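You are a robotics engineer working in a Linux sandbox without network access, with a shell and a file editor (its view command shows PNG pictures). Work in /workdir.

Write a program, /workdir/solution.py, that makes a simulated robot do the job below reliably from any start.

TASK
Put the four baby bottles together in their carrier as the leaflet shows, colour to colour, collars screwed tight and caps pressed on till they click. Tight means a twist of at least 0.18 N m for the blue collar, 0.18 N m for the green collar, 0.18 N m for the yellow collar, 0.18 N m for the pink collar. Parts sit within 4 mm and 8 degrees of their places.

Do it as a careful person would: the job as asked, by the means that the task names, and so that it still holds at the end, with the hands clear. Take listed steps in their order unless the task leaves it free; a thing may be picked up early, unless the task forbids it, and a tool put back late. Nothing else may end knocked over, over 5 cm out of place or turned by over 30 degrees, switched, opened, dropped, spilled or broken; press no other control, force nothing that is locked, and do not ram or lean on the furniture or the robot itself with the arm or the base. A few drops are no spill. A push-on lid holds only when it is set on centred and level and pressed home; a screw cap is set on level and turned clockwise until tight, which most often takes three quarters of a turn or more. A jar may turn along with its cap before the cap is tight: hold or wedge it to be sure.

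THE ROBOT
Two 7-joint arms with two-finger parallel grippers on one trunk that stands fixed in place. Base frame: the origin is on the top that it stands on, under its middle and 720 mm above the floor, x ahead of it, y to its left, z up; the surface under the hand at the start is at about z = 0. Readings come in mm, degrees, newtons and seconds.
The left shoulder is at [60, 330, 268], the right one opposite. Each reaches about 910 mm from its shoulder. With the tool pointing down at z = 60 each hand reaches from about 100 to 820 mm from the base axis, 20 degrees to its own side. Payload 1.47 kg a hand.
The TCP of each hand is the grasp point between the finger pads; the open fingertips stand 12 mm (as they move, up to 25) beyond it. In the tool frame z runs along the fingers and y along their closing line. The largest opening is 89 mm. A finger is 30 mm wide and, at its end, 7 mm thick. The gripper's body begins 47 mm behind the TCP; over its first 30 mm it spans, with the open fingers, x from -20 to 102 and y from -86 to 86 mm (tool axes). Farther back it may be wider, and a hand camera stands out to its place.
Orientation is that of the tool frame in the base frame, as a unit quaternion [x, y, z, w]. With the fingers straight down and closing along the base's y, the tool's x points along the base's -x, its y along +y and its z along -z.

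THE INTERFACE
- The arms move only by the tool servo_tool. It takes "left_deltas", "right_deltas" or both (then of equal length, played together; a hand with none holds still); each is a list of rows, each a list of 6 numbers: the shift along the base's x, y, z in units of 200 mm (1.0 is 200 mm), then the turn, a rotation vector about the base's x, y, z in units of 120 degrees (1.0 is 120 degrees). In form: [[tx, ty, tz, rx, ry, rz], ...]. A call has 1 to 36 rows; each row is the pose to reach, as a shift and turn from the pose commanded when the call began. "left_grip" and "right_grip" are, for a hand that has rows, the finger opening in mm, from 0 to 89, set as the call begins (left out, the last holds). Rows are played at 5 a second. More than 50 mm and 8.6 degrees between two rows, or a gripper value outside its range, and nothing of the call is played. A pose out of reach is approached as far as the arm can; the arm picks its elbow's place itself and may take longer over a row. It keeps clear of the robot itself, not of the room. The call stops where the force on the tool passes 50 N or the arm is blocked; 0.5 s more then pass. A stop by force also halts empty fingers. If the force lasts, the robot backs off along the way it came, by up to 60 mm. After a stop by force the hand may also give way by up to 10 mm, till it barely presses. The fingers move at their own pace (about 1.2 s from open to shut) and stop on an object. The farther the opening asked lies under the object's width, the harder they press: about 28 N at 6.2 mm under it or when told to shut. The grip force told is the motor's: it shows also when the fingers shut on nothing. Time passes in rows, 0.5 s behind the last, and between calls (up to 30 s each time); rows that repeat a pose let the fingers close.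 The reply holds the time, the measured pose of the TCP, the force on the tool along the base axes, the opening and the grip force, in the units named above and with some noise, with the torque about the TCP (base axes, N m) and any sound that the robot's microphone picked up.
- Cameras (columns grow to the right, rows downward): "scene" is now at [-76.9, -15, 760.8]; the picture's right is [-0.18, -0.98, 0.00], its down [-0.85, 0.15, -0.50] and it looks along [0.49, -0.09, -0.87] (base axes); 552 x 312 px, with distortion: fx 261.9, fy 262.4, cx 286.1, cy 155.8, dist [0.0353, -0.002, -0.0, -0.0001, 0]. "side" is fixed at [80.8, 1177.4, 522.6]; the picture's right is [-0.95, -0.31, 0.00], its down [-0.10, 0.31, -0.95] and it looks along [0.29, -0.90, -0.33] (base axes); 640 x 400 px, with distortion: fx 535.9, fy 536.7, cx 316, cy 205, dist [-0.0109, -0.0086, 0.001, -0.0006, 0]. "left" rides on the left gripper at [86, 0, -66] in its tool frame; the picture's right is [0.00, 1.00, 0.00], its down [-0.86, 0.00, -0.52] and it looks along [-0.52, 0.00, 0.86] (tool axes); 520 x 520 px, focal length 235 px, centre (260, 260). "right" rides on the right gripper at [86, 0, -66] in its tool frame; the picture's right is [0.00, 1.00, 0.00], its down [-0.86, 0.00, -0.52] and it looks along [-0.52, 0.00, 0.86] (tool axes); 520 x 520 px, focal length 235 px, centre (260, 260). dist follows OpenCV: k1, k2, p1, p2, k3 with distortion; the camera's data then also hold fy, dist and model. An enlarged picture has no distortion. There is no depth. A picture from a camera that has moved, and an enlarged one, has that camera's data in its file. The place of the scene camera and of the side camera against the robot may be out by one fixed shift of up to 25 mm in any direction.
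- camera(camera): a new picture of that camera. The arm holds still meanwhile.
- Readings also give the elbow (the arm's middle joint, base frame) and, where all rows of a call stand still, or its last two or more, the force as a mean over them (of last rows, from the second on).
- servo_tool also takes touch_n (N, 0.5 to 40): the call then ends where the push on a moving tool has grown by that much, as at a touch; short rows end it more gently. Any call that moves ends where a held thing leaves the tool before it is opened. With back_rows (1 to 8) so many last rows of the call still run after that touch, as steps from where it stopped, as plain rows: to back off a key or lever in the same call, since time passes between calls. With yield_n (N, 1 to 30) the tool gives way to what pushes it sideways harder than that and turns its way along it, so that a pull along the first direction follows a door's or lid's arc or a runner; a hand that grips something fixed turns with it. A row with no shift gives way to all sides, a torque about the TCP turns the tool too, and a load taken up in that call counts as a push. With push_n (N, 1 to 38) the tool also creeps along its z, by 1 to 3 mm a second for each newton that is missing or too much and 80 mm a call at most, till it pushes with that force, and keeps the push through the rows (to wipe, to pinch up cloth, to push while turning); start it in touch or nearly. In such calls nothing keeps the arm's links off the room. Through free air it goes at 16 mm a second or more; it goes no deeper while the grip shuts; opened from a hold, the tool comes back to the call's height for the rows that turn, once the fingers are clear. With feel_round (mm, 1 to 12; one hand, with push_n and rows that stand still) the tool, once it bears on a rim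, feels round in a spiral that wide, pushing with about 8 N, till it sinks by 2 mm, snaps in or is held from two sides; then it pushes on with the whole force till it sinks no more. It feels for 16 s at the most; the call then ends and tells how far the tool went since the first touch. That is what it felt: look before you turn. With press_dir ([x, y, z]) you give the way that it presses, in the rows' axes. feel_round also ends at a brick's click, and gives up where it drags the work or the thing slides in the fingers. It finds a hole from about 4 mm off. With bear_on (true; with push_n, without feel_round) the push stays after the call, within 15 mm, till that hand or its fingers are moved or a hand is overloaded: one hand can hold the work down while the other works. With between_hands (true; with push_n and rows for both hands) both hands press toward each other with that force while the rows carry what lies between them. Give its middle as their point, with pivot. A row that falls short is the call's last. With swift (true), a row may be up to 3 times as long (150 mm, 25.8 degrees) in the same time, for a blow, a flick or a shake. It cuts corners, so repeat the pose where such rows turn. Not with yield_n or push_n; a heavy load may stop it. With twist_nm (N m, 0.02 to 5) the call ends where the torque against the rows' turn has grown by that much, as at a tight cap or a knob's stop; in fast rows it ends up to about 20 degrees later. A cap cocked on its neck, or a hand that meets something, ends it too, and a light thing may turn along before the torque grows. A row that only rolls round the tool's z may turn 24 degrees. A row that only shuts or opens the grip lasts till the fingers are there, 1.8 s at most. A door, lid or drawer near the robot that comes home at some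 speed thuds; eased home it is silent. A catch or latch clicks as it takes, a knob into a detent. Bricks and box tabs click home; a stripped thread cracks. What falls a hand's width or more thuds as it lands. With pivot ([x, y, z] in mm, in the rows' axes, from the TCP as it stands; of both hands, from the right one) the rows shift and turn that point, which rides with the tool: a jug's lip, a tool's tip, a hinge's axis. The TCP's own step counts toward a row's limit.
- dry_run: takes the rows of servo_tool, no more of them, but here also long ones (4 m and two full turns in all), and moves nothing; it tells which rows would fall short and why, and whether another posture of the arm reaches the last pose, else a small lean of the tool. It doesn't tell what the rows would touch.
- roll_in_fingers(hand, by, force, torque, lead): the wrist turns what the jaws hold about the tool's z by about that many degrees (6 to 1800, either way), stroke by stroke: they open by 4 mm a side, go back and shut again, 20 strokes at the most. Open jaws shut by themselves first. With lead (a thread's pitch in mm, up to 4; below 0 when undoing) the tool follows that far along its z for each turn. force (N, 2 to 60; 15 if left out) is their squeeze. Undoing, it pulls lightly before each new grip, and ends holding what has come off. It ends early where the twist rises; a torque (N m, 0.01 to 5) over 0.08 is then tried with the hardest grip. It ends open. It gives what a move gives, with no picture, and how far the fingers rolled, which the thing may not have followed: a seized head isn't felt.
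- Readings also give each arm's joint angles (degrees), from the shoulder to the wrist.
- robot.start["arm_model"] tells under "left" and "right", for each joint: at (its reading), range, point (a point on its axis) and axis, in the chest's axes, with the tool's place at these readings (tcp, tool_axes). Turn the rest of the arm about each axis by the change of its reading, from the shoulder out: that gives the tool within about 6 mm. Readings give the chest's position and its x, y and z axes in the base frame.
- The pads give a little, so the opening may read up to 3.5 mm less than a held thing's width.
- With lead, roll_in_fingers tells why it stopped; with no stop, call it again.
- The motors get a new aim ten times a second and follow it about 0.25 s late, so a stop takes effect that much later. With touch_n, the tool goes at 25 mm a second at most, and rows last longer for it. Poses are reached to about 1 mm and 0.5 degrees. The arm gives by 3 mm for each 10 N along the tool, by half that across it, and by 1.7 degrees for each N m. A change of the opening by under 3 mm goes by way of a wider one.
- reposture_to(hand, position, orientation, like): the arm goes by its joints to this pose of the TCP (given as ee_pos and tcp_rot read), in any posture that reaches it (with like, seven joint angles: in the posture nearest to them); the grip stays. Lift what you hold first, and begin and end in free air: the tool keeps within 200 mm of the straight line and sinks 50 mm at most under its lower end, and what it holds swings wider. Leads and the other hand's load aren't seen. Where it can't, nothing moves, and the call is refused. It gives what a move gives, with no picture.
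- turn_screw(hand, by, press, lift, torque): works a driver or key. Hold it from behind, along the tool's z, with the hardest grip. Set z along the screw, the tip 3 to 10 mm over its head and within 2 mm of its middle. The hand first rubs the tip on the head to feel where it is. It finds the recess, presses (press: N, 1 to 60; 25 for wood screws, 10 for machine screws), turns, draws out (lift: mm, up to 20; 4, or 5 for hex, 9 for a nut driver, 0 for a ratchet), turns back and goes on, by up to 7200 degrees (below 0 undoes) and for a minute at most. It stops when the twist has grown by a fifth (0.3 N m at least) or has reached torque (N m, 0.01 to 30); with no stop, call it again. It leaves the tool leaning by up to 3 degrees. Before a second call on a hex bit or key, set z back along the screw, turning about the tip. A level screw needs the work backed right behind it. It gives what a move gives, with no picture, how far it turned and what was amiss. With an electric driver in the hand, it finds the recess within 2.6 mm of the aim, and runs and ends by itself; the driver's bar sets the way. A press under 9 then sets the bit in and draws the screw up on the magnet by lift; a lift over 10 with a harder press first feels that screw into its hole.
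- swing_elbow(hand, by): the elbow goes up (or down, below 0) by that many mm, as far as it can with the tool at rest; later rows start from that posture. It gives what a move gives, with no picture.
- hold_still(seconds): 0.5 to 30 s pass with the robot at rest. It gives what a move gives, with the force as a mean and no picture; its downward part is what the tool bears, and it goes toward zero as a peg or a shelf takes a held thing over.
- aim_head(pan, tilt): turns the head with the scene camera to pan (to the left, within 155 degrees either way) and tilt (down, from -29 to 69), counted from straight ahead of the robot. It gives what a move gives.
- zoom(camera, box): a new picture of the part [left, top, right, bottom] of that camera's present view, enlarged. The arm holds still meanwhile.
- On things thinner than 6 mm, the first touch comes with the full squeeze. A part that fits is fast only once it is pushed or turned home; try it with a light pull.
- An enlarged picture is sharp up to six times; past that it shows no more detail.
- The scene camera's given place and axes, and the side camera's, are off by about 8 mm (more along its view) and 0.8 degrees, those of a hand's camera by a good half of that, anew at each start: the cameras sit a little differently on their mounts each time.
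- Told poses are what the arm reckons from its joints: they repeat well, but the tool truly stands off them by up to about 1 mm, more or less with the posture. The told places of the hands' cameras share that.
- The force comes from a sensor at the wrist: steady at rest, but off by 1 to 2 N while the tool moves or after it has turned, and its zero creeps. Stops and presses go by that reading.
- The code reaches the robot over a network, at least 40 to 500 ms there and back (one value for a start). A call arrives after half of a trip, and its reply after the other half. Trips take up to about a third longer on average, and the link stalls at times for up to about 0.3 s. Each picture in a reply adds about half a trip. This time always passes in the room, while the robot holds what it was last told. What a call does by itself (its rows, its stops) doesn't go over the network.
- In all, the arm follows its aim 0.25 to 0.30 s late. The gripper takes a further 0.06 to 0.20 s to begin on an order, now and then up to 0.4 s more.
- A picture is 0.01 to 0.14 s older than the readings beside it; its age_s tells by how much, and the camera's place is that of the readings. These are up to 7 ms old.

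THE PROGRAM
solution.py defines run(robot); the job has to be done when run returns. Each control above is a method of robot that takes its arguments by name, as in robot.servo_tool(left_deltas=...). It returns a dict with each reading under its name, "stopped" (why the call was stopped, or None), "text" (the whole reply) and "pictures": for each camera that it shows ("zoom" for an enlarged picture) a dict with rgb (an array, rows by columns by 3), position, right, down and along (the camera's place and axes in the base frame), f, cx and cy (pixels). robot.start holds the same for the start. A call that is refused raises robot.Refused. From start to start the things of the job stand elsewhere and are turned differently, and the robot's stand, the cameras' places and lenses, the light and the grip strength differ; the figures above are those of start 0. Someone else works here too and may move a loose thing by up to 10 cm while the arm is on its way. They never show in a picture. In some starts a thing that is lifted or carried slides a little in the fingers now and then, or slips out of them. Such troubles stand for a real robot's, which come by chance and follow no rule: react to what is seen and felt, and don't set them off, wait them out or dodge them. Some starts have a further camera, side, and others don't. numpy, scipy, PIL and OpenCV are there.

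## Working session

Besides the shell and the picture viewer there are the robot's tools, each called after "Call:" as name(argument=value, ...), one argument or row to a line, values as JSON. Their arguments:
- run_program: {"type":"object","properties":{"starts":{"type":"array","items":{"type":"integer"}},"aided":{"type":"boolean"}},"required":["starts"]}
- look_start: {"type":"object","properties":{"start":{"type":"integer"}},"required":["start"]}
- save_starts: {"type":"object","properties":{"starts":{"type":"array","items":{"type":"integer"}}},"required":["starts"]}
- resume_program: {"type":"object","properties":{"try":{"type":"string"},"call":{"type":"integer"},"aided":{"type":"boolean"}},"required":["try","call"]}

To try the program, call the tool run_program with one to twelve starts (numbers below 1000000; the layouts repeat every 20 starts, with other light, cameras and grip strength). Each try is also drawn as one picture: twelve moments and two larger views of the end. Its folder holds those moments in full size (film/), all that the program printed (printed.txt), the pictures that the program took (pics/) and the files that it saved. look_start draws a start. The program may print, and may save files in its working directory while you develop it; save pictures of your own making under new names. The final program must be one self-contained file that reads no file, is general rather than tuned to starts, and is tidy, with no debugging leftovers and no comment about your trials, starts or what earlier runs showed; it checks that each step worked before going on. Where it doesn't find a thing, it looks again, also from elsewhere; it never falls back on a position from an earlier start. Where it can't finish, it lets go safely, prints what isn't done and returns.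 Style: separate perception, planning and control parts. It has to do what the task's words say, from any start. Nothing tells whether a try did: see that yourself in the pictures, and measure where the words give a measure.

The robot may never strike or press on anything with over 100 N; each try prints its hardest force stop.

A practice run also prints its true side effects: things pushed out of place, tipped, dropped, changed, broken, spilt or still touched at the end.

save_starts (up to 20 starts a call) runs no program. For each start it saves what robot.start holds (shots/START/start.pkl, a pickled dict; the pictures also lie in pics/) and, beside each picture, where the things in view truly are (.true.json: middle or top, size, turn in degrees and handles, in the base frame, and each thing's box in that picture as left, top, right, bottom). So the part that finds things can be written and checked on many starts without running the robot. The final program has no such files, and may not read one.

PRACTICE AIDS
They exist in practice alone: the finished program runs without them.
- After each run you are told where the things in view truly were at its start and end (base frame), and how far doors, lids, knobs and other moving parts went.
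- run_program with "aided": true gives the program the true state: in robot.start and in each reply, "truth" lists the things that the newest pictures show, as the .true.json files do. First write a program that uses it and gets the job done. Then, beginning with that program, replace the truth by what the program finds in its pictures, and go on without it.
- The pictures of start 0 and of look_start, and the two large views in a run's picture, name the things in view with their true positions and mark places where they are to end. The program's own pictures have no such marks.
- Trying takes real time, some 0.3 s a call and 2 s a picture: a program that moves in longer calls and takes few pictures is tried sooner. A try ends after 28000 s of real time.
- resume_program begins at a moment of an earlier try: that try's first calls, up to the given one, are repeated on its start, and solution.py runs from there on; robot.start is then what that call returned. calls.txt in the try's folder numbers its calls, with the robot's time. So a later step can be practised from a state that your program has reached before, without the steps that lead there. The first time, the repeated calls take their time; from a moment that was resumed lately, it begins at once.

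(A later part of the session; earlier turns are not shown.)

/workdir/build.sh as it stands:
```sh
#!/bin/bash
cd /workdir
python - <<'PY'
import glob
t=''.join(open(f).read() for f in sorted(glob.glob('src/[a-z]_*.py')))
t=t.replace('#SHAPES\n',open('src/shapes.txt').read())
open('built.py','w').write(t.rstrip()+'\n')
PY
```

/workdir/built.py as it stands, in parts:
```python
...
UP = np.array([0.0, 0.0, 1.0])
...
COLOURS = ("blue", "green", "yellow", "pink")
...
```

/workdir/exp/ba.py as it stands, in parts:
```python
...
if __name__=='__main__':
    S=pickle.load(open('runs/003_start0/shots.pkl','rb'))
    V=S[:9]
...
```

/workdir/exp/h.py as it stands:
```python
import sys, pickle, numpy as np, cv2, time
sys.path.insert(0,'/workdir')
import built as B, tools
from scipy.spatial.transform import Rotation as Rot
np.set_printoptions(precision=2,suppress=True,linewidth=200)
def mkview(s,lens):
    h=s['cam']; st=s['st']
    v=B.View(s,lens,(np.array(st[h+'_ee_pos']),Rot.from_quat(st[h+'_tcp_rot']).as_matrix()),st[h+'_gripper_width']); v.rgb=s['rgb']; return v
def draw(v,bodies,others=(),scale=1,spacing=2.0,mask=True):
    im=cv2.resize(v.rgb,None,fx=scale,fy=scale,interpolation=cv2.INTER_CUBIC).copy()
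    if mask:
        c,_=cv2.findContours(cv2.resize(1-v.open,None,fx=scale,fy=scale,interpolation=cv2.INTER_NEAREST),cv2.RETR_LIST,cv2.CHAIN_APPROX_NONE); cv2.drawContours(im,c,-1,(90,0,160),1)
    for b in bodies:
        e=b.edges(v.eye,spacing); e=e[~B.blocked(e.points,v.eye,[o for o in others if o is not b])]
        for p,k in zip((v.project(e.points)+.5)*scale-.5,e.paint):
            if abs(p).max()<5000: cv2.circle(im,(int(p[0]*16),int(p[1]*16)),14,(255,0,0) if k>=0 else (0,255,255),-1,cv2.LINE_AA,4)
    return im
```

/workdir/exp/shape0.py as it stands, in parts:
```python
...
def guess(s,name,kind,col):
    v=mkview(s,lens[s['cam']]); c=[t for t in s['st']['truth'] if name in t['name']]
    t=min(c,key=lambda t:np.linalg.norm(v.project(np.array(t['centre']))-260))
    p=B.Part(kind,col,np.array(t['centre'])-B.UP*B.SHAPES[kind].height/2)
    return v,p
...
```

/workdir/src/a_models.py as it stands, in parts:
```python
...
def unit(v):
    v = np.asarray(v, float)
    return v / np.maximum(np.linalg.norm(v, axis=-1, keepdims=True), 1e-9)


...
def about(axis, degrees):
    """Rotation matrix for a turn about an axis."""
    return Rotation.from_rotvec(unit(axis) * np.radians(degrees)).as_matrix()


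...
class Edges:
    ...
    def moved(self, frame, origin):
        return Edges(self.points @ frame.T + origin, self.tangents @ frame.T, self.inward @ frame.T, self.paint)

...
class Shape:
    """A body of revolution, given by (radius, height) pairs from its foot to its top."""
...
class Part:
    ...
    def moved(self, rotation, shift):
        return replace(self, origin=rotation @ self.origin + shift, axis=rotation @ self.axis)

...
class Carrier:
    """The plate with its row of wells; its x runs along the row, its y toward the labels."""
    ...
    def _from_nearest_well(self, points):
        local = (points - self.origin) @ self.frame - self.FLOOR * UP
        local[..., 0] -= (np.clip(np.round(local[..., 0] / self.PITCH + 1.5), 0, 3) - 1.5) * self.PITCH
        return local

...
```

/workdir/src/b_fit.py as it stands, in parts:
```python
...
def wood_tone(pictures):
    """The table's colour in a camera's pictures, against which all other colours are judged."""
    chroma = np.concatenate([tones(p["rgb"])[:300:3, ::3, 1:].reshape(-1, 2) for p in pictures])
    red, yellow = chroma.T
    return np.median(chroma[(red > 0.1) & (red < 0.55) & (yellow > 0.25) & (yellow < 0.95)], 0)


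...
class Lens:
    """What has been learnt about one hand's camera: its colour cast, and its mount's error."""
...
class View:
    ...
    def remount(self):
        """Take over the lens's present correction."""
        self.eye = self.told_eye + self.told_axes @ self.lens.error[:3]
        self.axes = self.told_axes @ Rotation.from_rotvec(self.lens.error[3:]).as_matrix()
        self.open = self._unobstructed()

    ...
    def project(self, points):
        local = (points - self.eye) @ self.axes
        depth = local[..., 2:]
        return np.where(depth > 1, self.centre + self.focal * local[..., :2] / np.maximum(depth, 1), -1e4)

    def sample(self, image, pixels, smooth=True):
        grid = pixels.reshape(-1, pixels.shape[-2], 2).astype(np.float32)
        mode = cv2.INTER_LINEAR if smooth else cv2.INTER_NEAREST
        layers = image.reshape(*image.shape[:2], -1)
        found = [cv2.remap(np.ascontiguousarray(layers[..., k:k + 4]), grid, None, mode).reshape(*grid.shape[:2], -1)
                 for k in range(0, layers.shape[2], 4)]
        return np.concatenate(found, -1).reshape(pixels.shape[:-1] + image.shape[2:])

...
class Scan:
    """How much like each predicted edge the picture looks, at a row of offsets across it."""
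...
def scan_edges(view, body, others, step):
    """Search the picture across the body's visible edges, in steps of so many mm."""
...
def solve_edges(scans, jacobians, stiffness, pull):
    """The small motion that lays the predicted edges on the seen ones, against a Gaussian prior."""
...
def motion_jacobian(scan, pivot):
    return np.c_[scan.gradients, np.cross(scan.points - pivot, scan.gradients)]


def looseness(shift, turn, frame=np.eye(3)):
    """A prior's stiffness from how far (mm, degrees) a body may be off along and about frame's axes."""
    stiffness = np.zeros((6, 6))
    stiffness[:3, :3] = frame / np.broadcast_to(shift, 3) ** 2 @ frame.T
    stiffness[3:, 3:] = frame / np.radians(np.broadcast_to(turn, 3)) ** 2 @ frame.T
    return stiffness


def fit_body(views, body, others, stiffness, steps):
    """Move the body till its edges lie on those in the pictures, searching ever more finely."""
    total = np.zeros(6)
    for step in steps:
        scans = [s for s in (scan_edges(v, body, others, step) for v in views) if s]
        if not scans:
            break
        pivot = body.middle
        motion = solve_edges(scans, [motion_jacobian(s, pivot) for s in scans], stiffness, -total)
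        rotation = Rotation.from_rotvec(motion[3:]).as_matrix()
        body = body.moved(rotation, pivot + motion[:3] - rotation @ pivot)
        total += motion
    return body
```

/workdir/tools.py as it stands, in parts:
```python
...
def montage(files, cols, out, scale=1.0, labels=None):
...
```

View /workdir/view/a.png

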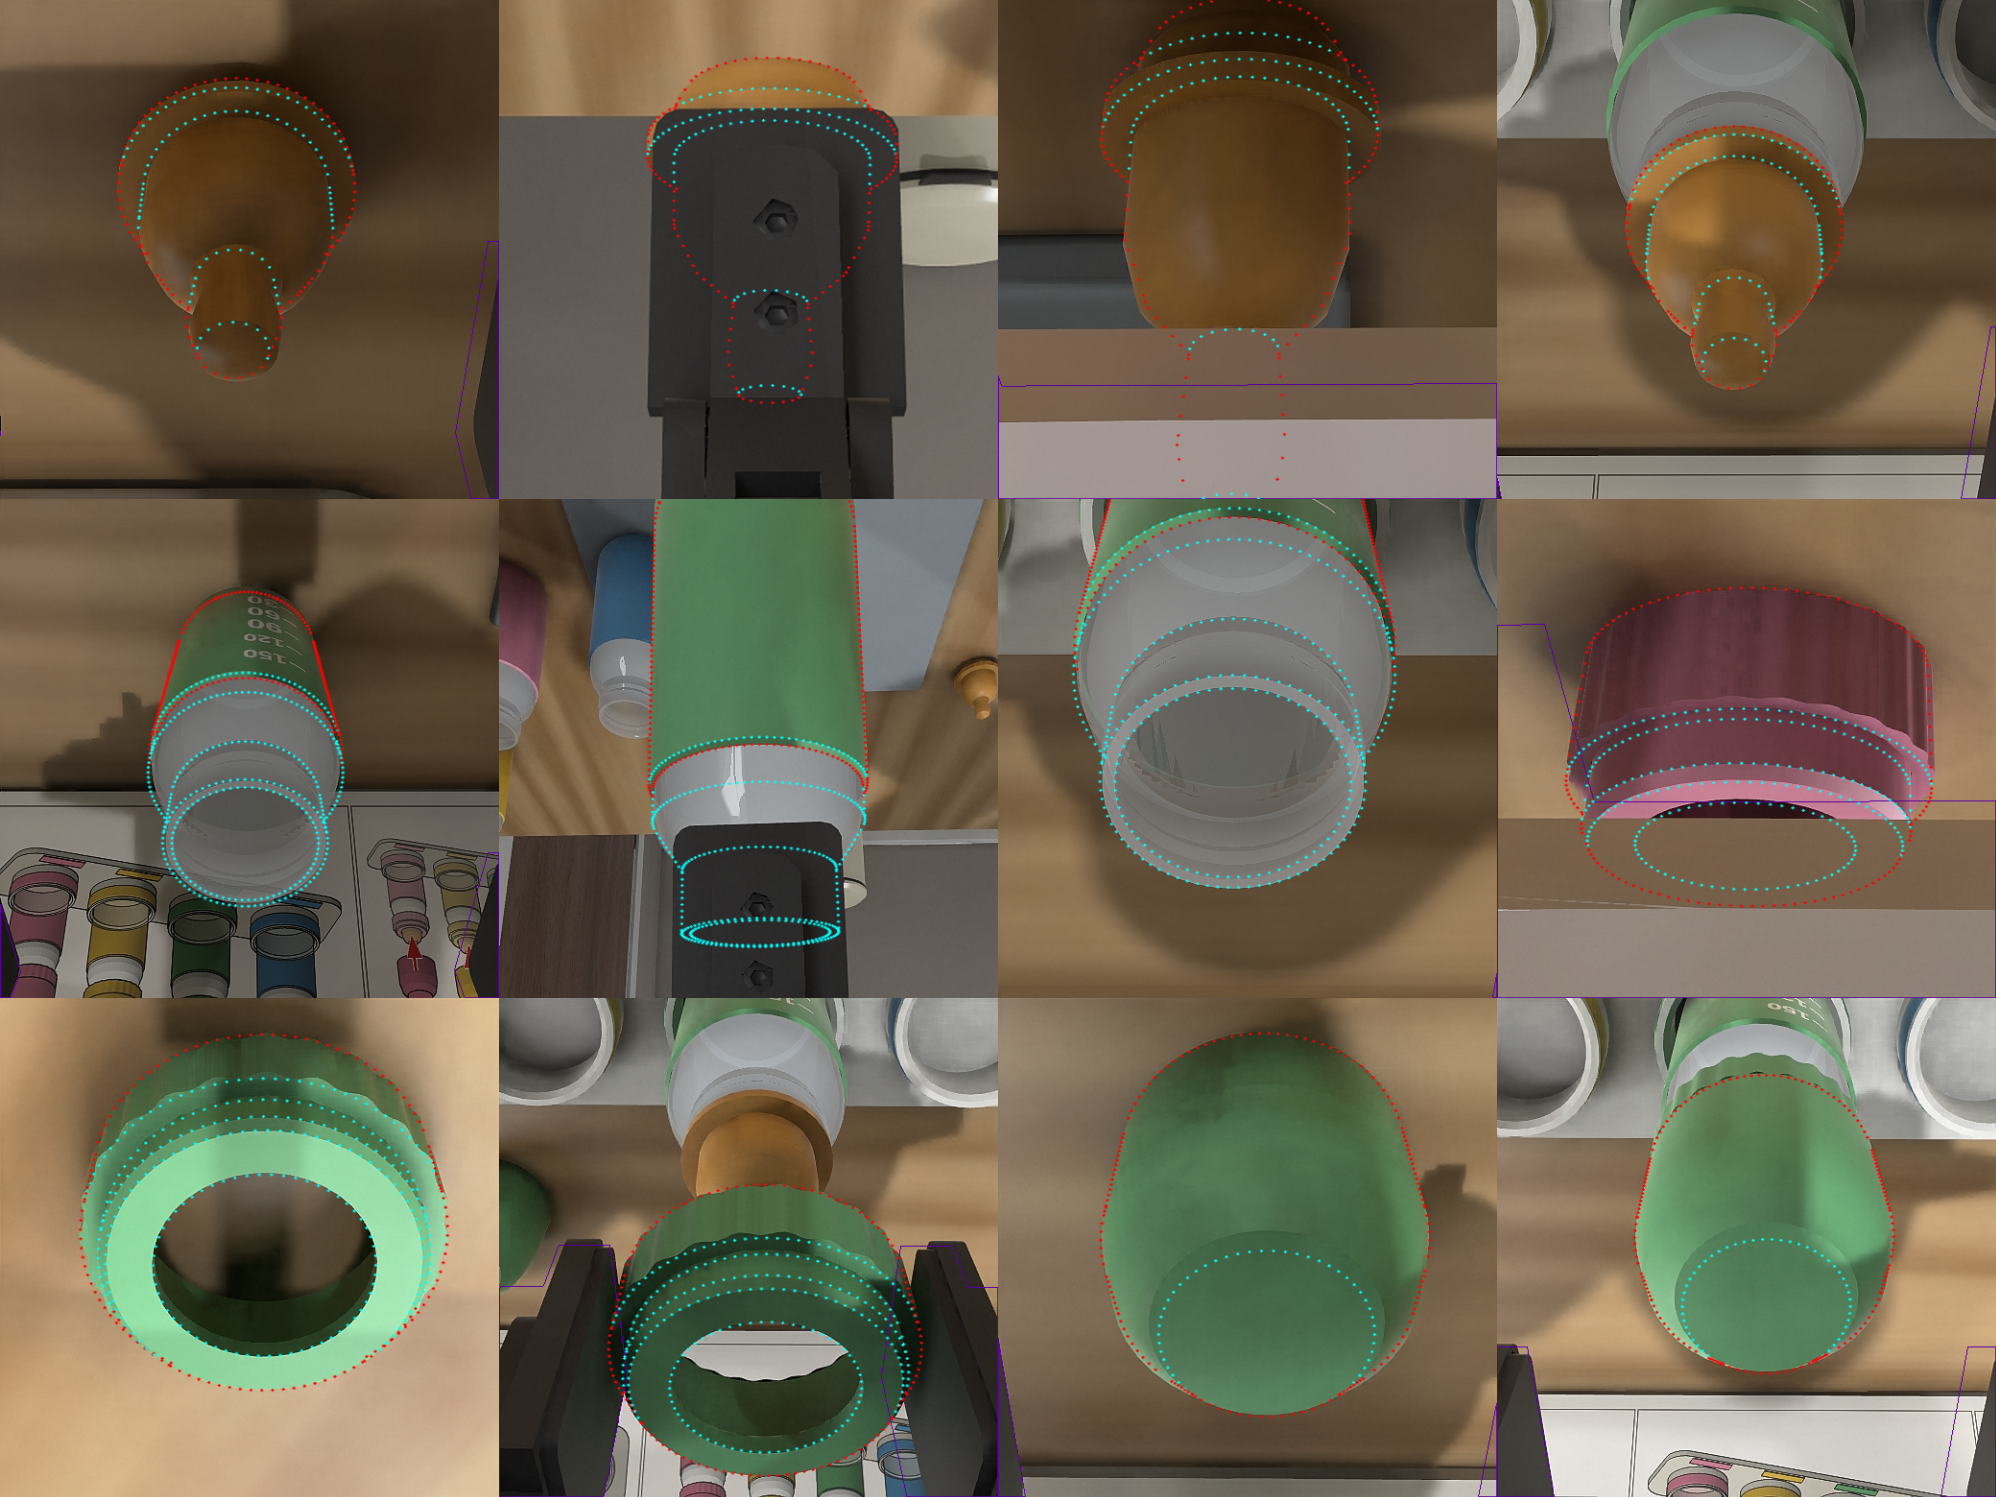

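```bash
cd /workdir; cat > src/c_find.py <<'EOF'

class TableGrid:
    """Cells over the part of the table that the arms can reach."""
    CELL = 4.0
    X = np.arange(-120.0, 800.0, CELL)
    Y = np.arange(-900.0, 860.0, CELL)

    @classmethod
    def points(cls, height):
        x, y = np.meshgrid(cls.X, cls.Y, indexing="ij")
        return np.dstack([x, y, np.full_like(x, height)])

    @classmethod
    def mosaic(cls, views, layer, height):
        """An image layer of the views, laid on a level plane and averaged over those that see each cell."""
        points = cls.points(height)
        total, count = 0.0, 1e-6
        for view in views:
            pixels = view.project(points)
            sight = view.eye - points
            weight = view.sample(view.open, pixels, smooth=False) * unit(sight)[..., 2].clip(0) ** 2
            total, count = total + view.sample(layer(view), pixels) * weight[..., None], count + weight
        return total / count[..., None]

    @classmethod
    def peaks(cls, image, height, least, most):
        image = cv2.GaussianBlur(image.astype(np.float32), (0, 0), 1.8)
        rows, columns = np.nonzero((image == ndimage.maximum_filter(image, 9)) & (image > least))
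        order = np.argsort(-image[rows, columns])[:most]
        return [np.array([cls.X[rows[k]], cls.Y[columns[k]], height]) for k in order]

    @classmethod
    def lookup(cls, image, points):
        rows = np.clip(np.round((points[..., 0] - cls.X[0]) / cls.CELL).astype(int), 0, len(cls.X) - 1)
        columns = np.clip(np.round((points[..., 1] - cls.Y[0]) / cls.CELL).astype(int), 0, len(cls.Y) - 1)
        return image[rows, columns]


@dataclass
class Evidence:
    """How well a body's edges agree with the pictures.

    outline: how cleanly its paint ends where it should; creases: the share of its other edges that are there."""
    outline: float = 0.0
    creases: float = 0.0
    points: int = 0

    @property
    def score(self):
        return 0.75 * self.outline + 0.25 * self.creases


def weigh(views, body, others, step):
    scans = [s for s in (scan_edges(v, body, others, step) for v in views) if s]
    if not scans:
        return Evidence()
    near = slice(Scan.REACH - 1, Scan.REACH + 2)
    painted = np.concatenate([s.painted for s in scans])
    contrast = np.concatenate([s.contrast[:, near].max(1) for s in scans])
    response = np.concatenate([s.response for s in scans])
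    sharp = (response[:, near].max(1) > 0.1) & (np.abs(response[:, 5:-5].argmax(1) + 5 - Scan.REACH) <= 1)
    return Evidence(float(contrast[painted].sum() / (painted.sum() + 3)),
                    float(sharp[~painted].sum() / ((~painted).sum() + 3)), int(painted.sum()))


ON_TABLE = looseness([20, 20, 0.05], [0.05, 0.05, 10])


def find_carrier(views):
    """The carrier, from its four differently coloured labels in a row."""
    paints = TableGrid.mosaic(views, lambda v: v.paints[..., :4], Carrier.FLOOR)
    blurred = cv2.GaussianBlur(paints.astype(np.float32), (0, 0), (1.0))
    spots = [p for k in range(4) for p in TableGrid.peaks(paints[..., k], Carrier.FLOOR, 0.12, 12)]
    guesses = []
    for first in spots:
        for last in spots:
            if abs(np.linalg.norm(last - first) - 3 * Carrier.PITCH) > 22:
                continue
            row, middle = unit(last - first), (first + last) / 2
            shares = TableGrid.lookup(blurred, middle + np.outer(np.arange(-1.5, 2) * Carrier.PITCH, row))
            if len(set(shares.argmax(1))) == 4:
                frame = np.c_[row, np.cross(UP, row), UP]
                guesses.append((shares.max(1).min(), Carrier(middle - frame @ Carrier.LABEL.mean(0), frame,
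                                                             tuple(COLOURS[k] for k in shares.argmax(1)))))
    guesses.sort(key=lambda guess: -guess[0])
    fitted = [fit_body(views, carrier, [], ON_TABLE, (2.5, 1.5, 1.5)) for _, carrier in guesses[:6]]
    scores = [weigh(views, carrier, [], 2.0).score for carrier in fitted]
    return fitted[int(np.argmax(scores))] if fitted and max(scores) > 0.25 else None


def calibrate(views, carrier, others):
    """Correct the cameras' mounts, and the carrier's place, from pictures of it taken from several sides."""
    lenses = list({id(v.lens): v.lens for v in views}.values())
    stiffness = np.zeros((6 + 6 * len(lenses),) * 2)
    stiffness[:6, :6] = ON_TABLE
    for k in range(6, len(stiffness), 6):
        stiffness[k:k + 6, k:k + 6] = looseness(4.0, 0.5)
    for step in (2.0, 1.4, 1.0, 0.6, 0.4, 0.4):
        scans = [s for s in (scan_edges(v, carrier, others, step) for v in views) if s]
        jacobians = []
        for scan in scans:
            view = scan.view
            column = 6 + 6 * [id(lens) for lens in lenses].index(id(view.lens))
            jacobian = np.zeros((len(scan.points), len(stiffness)))
            jacobian[:, :6] = motion_jacobian(scan, carrier.middle)
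            jacobian[:, column:column + 6] = -motion_jacobian(scan, view.eye) @ np.kron(np.eye(2), view.axes)
            jacobians.append(jacobian)
        motion = solve_edges(scans, jacobians, stiffness, -np.r_[np.zeros(6), *[lens.error for lens in lenses]])
        carrier = nudged(carrier, motion[:6])
        for lens, change in zip(lenses, motion[6:].reshape(-1, 6)):
            lens.error = lens.error + change
        for view in views:
            view.remount()
    return carrier

EOF
python - <<'EOF'
t=open('/workdir/src/b_fit.py').read()
t=t.replace('''def fit_body(views''','''def nudged(body, motion):
    """The body after a small shift and a turn about its middle."""
    rotation = Rotation.from_rotvec(motion[3:]).as_matrix()
    return body.moved(rotation, body.middle + motion[:3] - rotation @ body.middle)


def fit_body(views''')
t=t.replace('''        pivot = body.middle
        motion = solve_edges(scans, [motion_jacobian(s, pivot) for s in scans], stiffness, -total)
        rotation = Rotation.from_rotvec(motion[3:]).as_matrix()
        body = body.moved(rotation, pivot + motion[:3] - rotation @ pivot)
''','''        motion = solve_edges(scans, [motion_jacobian(s, body.middle) for s in scans], stiffness, -total)
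        body = nudged(body, motion)
''')
open('/workdir/src/b_fit.py','w').write(t)
EOF
./build.sh
cat > exp/cal.py <<'EOF'
from h import *
def load(path):
    S=pickle.load(open(path,'rb'))
    full=[s for s in S if s['f']<240]
    lens={h:B.Lens(B.wood_tone([s for s in full if s['cam']==h] or full)) for h in B.HANDS}
    V=[mkview(s,lens[s['cam']]) for s in S]
    return S,V,lens
if __name__=='__main__':
  ims=[]
  for i in (8,9,14):
    S,V,lens=load(f'runs/011_start{i}/shots.pkl'); t=time.time()
    full=[v for v in V if v.focal<240]; z=[v for v in V if v.focal>240]
    c=B.find_carrier(full); print(i,c.origin,np.degrees(np.arctan2(c.frame[1,0],c.frame[0,0])),c.colours,B.weigh(full,c,[],2),time.time()-t)
    c=B.calibrate(V,c,[]); print('  ',c.origin,np.degrees(np.arctan2(c.frame[1,0],c.frame[0,0])),[np.r_[l.error[:3],np.degrees(l.error[3:])] for l in lens.values()],B.weigh(z,c,[],.5),time.time()-t)
    print('  ',[B.fit_body([v],c,[],B.ON_TABLE,(.6,.4)).origin[:2]-c.origin[:2] for v in z])
    if i==8: ims+=[draw(v,[c],scale=2,spacing=3) for v in z[1:5]]
  tools.montage(ims,2,'view/a.png',scale=.96)
EOF
python exp/cal.py
```

```text
Traceback (most recent call last):
  File "/workdir/exp/cal.py", line 13, in <module>
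    c=B.find_carrier(full); print(i,c.origin,np.degrees(np.arctan2(c.frame[1,0],c.frame[0,0])),c.colours,B.weigh(full,c,[],2),time.time()-t)
                                    ^^^^^^^^
AttributeError: 'NoneType' object has no attribute 'origin'
```

```bash
cd /workdir; cat > exp/dbg.py <<'EOF'
from cal import *
S,V,lens=load('runs/011_start8/shots.pkl')
full=[v for v in V if v.focal<240]
cols=np.array([(0,120,255),(0,220,0),(255,255,0),(255,120,200),(255,128,0)])
ims=[]
for v in full[2:6]: ims.append(np.clip(v.paints@cols+v.rgb*.25*v.open[...,None],0,255).astype(np.uint8))
for z in (8,25):
    p=B.TableGrid.mosaic(full,lambda v:v.paints,z); ims.append(cv2.resize(np.clip(p@cols,0,255).astype(np.uint8)[::-1,::-1],None,fx=1.18,fy=1.18))
tools.montage(ims,3,'view/a.png')
c=B.Carrier(np.array([242,-27,0.]),B.about(B.UP,86),('pink','yellow','green','blue'))
print(B.weigh(full,c,[],2))
c=B.fit_body(full,c,[],B.ON_TABLE,(2.5,1.5,1.5));print(c.origin,B.weigh(full,c,[],2))
EOF
python exp/dbg.py
```

```text
Evidence(outline=0.23108688428512647, creases=0.3339749759384023, points=1440)
[247.11 -27.26   0.  ] Evidence(outline=0.23763639122390487, creases=0.36695075757575757, points=1458)
```

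View /workdir/view/a.png

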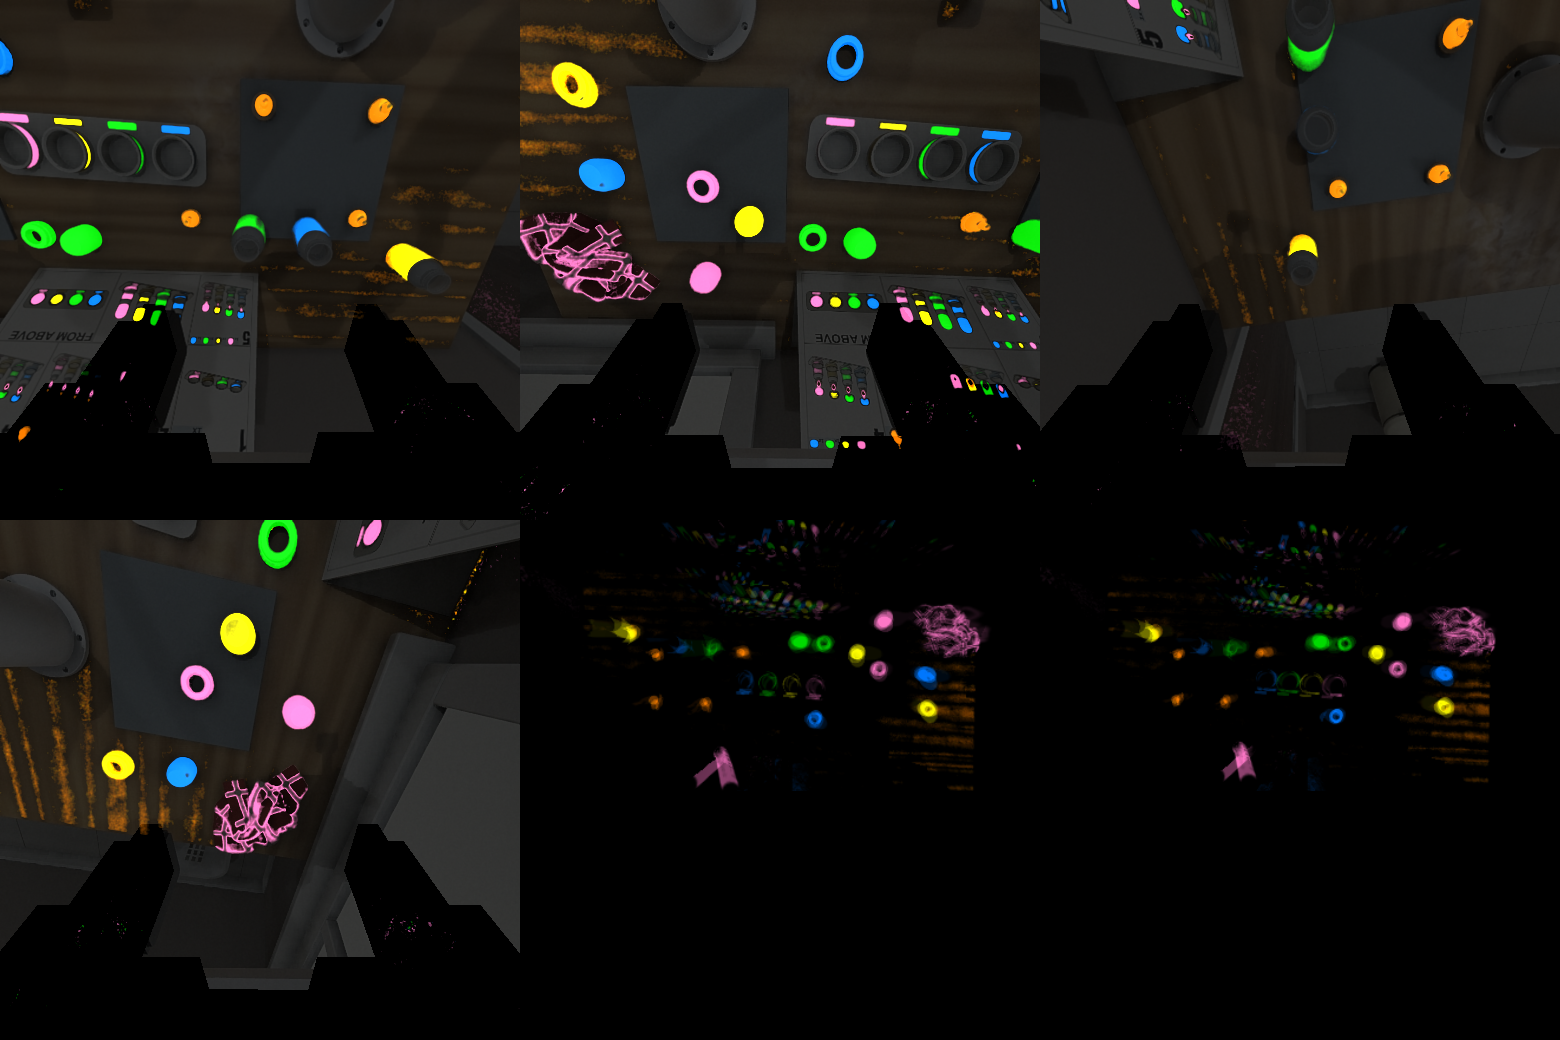

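```bash
cd /workdir; python - <<'EOF'
t=open('/workdir/src/c_find.py').read()
a=t.index('def find_carrier'); b=t.index('def calibrate')
t=t[:a]+'''def guess_carriers(view):
    """Places where the picture shows four differently coloured labels in a row."""
    paints = TableGrid.mosaic([view], lambda v: v.paints[..., :4], Carrier.FLOOR).astype(np.float32)
    blurred = cv2.GaussianBlur(paints, (0, 0), 1.0)
    spots = [p for k in range(4) for p in TableGrid.peaks(paints[..., k], Carrier.FLOOR, 0.2, 25)]
    for first in spots:
        for second in spots:
            gaps = np.linalg.norm(second - first) / Carrier.PITCH
            if abs(gaps - 3) > 0.3:
                continue
            row, middle = unit(second - first), (first + second) / 2
            shares = TableGrid.lookup(blurred, middle + np.outer(np.arange(-1.5, 2) * Carrier.PITCH, row))
            if len(set(shares.argmax(1))) == 4 and shares.max(1).min() > 0.25:
                frame = np.c_[row, np.cross(UP, row), UP]
                yield Carrier(middle - frame @ Carrier.LABEL.mean(0), frame, tuple(COLOURS[k] for k in shares.argmax(1)))


def find_carrier(views, others=()):
    """The carrier as the picture that shows it best has it, or None."""
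    best, least = None, 0.35
    for view in views:
        for guess in guess_carriers(view):
            carrier = fit_body([view], guess, others, looseness([20, 20, 4], [0.5, 0.5, 10]), (2.0, 1.5, 1.0))
            score = weigh([view], carrier, others, 2.0).score
            if score > least:
                best, least = carrier, score
    if best is None:
        return None
    row = unit(best.frame[:, 0] * [1, 1, 0])
    return replace(best, origin=best.origin * [1, 1, 0], frame=np.c_[row, np.cross(UP, row), UP])


'''+t[b:]
open('/workdir/src/c_find.py','w').write(t)
EOF
./build.sh; python exp/cal.py
```

```text
8 [241.66 -18.7   -0.  ] 86.2836720899062 ('pink', 'yellow', 'green', 'blue') Evidence(outline=0.2282709952430858, creases=0.2540826128722382, points=1432) 0.9198615550994873
   [241.4  -27.88   0.01] 86.58215293658786 [array([-6.65, -3.45, -4.51, -0.34, -0.05, -0.54]), array([-2.57, -4.23, -7.81, -0.11,  0.25, -0.82])] Evidence(outline=0.6998486193187426, creases=0.4282924107142857, points=2530) 2.002427577972412
   [array([-0.05,  0.05]), array([-0.08,  0.05]), array([0.01, 0.12]), array([-0.06,  0.03]), array([ 0.05, -0.03]), array([ 0.  , -0.16])]
9 [359.16  10.9   -0.  ] 91.9969349733198 ('pink', 'yellow', 'green', 'blue') Evidence(outline=0.305548364186217, creases=0.35758323057953145, points=1702) 0.9542174339294434
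   [355.43  15.23   0.04] 91.91369123988916 [array([-2.02, -2.9 ,  5.18,  0.1 , -0.16, -0.13]), array([-3.42,  1.75,  5.35, -0.22, -0.23,  0.04])] Evidence(outline=0.7458195545182762, creases=0.42799461641991926, points=2767) 2.064223289489746
   [array([-0.26, -0.06]), array([-0.26,  0.07]), array([0.08, 0.07]), array([0.04, 0.02]), array([ 0.08, -0.42]), array([0.  , 0.47])]
14 [ 377.46 -178.93   -0.  ] 88.88419863469879 ('pink', 'yellow', 'green', 'blue') Evidence(outline=0.22940112698462703, creases=0.2843708016121809, points=1547) 0.7576022148132324
   [ 378.01 -184.61   -0.02] 89.31850398838557 [array([-0.33,  2.04, -4.1 , -0.39, -0.04, -0.47]), array([ 3.1 ,  9.05, -4.16, -0.2 ,  0.17,  0.09])] Evidence(outline=0.6594033130086889, creases=0.35212628865979384, points=2270) 1.774390697479248
   [array([0.07, 0.28]), array([-0.02,  0.06]), array([-0.15, -0.02]), array([-0.04, -0.13]), array([0.06, 0.29]), array([0.24, 0.09])]
```

View /workdir/view/a.png

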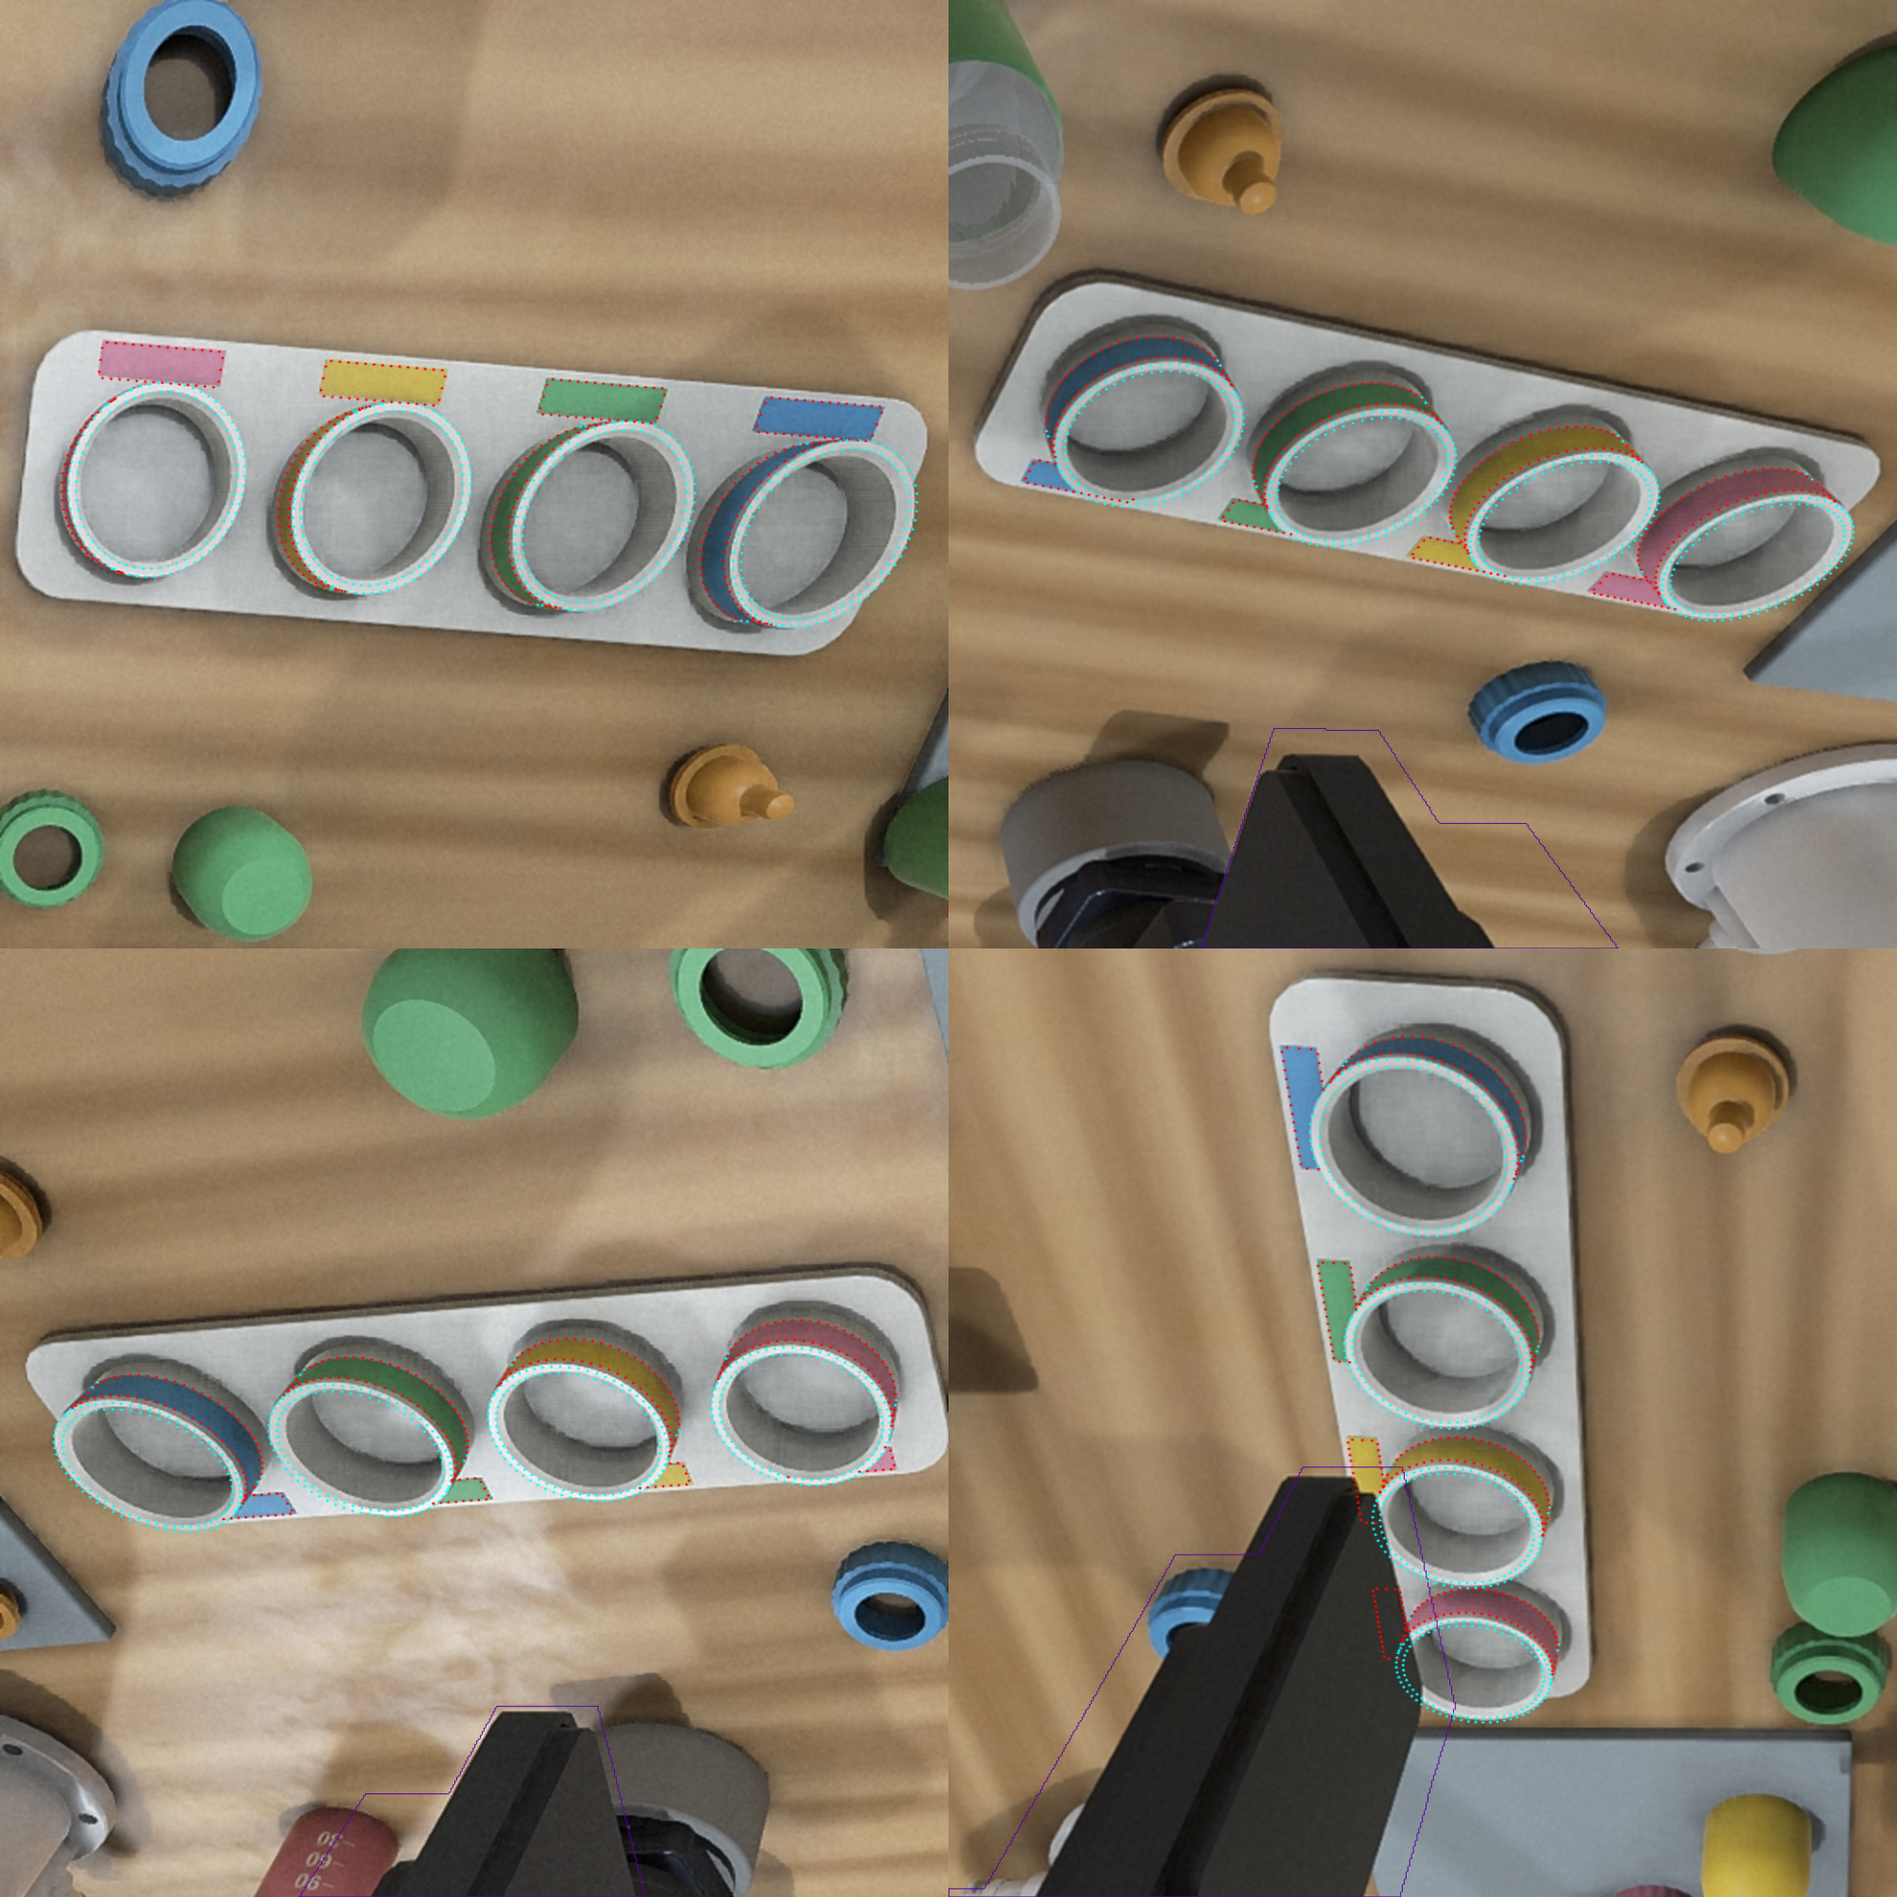

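```bash
cd /workdir; cat > exp/wellfit.py <<'EOF'
from cal import *
from scipy.linalg import block_diag
D=[]
for path in ['runs/011_start8/shots.pkl','runs/011_start9/shots.pkl','runs/011_start14/shots.pkl','runs/003_start0/shots.pkl']:
    S,V,lens=load(path)
    if '003' in path: V=V[:9]
    c=B.find_carrier([v for v in V if v.focal<240]); c=B.calibrate(V,c,[]); D.append([V,lens,c])
# params: r_out, z_top, r_in, r_band, z_b0, z_b1, label z, y0, y1, half
th=np.array([30.7,22,28,30.9,7,19,8,33.3,44.3,21.5])
def setup(th):
    B.WELL=B.Shape([(th[0],0),(th[0],th[4]-.01),(th[3],th[4]),(th[3],th[5]),(th[0],th[5]+.01),(th[0],th[1])],painted=(th[4]-.001,th[5]+.001),top_bore=th[2])
    B.WELL=B.Shape([(th[3],0),(th[3],th[4]),(th[3],th[5]),(th[0],th[1])],painted=(th[4],th[5]),top_bore=th[2])
    B.Carrier.LABEL=np.array([[-th[9],th[7],th[6]],[th[9],th[7],th[6]],[th[9],th[8],th[6]],[-th[9],th[8],th[6]]])
for it in range(10):
    setup(th); scans=[];J=[]; n=10+18*len(D)
    for d,(V,lens,c) in enumerate(D):
        for v in V:
            if v.focal<240 and d<3: continue
            s=B.scan_edges(v,c,[],.6 if it<4 else .35)
            if not s: continue
            j=np.zeros((len(s.points),n)); o=10+18*d
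            j[:,o:o+6]=B.motion_jacobian(s,c.middle); k=o+6+6*[id(l) for l in lens.values()].index(id(v.lens))
            j[:,k:k+6]=-B.motion_jacobian(s,v.eye)@np.kron(np.eye(2),v.axes)
            L=c._from_nearest_well(s.points); g=s.gradients@c.frame; r=np.hypot(L[:,0],L[:,1]); gr=(g[:,:2]*L[:,:2]).sum(1)/r; z=L[:,2]
            is_=lambda a,b: abs(a-b)<.004
            lab=is_(z+8,th[6]); top=is_(z,th[1])
            j[:,0]=gr*(top&is_(r,th[0])); j[:,1]=g[:,2]*top; j[:,2]=gr*(top&is_(r,th[2])); j[:,3]=gr*(~lab&~top)
            j[:,4]=g[:,2]*is_(z,th[4]); j[:,5]=g[:,2]*is_(z,th[5]); j[:,6]=g[:,2]*lab; j[:,7]=g[:,1]*(lab&is_(L[:,1],th[7])); j[:,8]=g[:,1]*(lab&is_(L[:,1],th[8])); j[:,9]=g[:,0]*np.sign(L[:,0])*(lab&is_(abs(L[:,0]),th[9]))
            scans.append(s);J.append(j)
    K=block_diag(np.diag([.3,1e4 if len(sys.argv)<2 else .3,.3,.3,.3,.3,.3 if len(sys.argv)<2 else 1e4,.3,.3,.3]),*[block_diag(B.ON_TABLE,B.looseness(4,.5),B.looseness(4,.5))]*len(D))
    m=B.solve_edges(scans,J,K,-np.r_[np.zeros(10),*[np.r_[np.zeros(6),*[l.error for l in d[1].values()]] for d in D]])
    th=th+m[:10]
    for d,x in enumerate(D):
        o=10+18*d; x[2]=B.nudged(x[2],m[o:o+6])
        for l,e in zip(x[1].values(),m[o+6:o+18].reshape(2,6)): l.error=l.error+e
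        for v in x[0]: v.remount()
    print(th)
for V,lens,c in D: print(c.origin,[np.r_[l.error[:3],np.degrees(l.error[3:])] for l in lens.values()],B.weigh([v for v in V if v.focal>240],c,[],.4))
V,_,c=D[3]; ims=[draw(V[6],[c],scale=2,spacing=2),draw([v for v in D[0][0] if v.focal>240][3],[D[0][2]],scale=4,spacing=2)[700:1740,0:1040]]
tools.montage(ims,2,'view/a.png',scale=.9)
EOF
python exp/wellfit.py 1 | tail -6;  python exp/wellfit.py | tail -6
```

```text
[31.26 19.91 26.35 30.89  8.34 19.13  8.01 34.2  44.66 21.69]
[31.26 19.92 26.35 30.89  8.34 19.13  8.01 34.19 44.66 21.69]
[241.39 -27.87   0.02] [array([-5.8 , -3.43, -5.69, -0.41, -0.13, -0.52]), array([-3.31, -3.42, -8.68, -0.08,  0.33, -0.86])] Evidence(outline=0.688483770241645, creases=0.7545586107091172, points=2114)
[355.52  15.     0.07] [array([-2.25, -2.45,  4.13,  0.09, -0.14, -0.08]), array([-3.07,  2.75,  4.78, -0.13, -0.26, -0.02])] Evidence(outline=0.7349187192958515, creases=0.7070170533967012, points=2287)
[ 378.37 -184.65   -0.01] [array([-0.28,  2.14, -5.59, -0.45, -0.04, -0.47]), array([ 3.49,  7.78, -5.04, -0.42,  0.09,  0.15])] Evidence(outline=0.6689213924387647, creases=0.7192746809939556, points=1875)
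[372.51 -68.94   0.16] [array([0.88, 1.17, 3.79, 0.15, 0.12, 0.17]), array([0., 0., 0., 0., 0., 0.])] Evidence(outline=0.7221709660121373, creases=0.8226299694189603, points=445)
[31.3  21.98 26.33 30.93 10.4  21.19 10.04 34.23 44.67 21.69]
[31.29 21.98 26.33 30.92 10.39 21.2  10.04 34.23 44.67 21.7 ]
[241.57 -27.9   -0.03] [array([-5.57, -2.09, -7.43, -0.37, -0.15, -0.5 ]), array([ -3.59,  -2.03, -10.36,  -0.03,   0.35,  -0.88])] Evidence(outline=0.6892453037740613, creases=0.7498568975386377, points=2101)
[355.73  15.06   0.03] [array([-1.83, -1.46,  2.53,  0.09, -0.18, -0.07]), array([-3.57,  3.89,  2.98, -0.13, -0.22, -0.02])] Evidence(outline=0.7359965707452027, creases=0.7166896551724138, points=2290)
[ 378.59 -184.69   -0.05] [array([ 0.26,  3.14, -7.34, -0.45, -0.08, -0.48]), array([ 2.97,  8.63, -6.66, -0.43,  0.15,  0.16])] Evidence(outline=0.6705049119480887, creases=0.7255551872721246, points=1874)
[373.25 -68.93  -0.28] [array([ 0.27,  1.16,  2.22, -0.  ,  0.3 , -0.18]), array([0., 0., 0., 0., 0., 0.])] Evidence(outline=0.7282117434910366, creases=0.8126888217522659, points=445)
```

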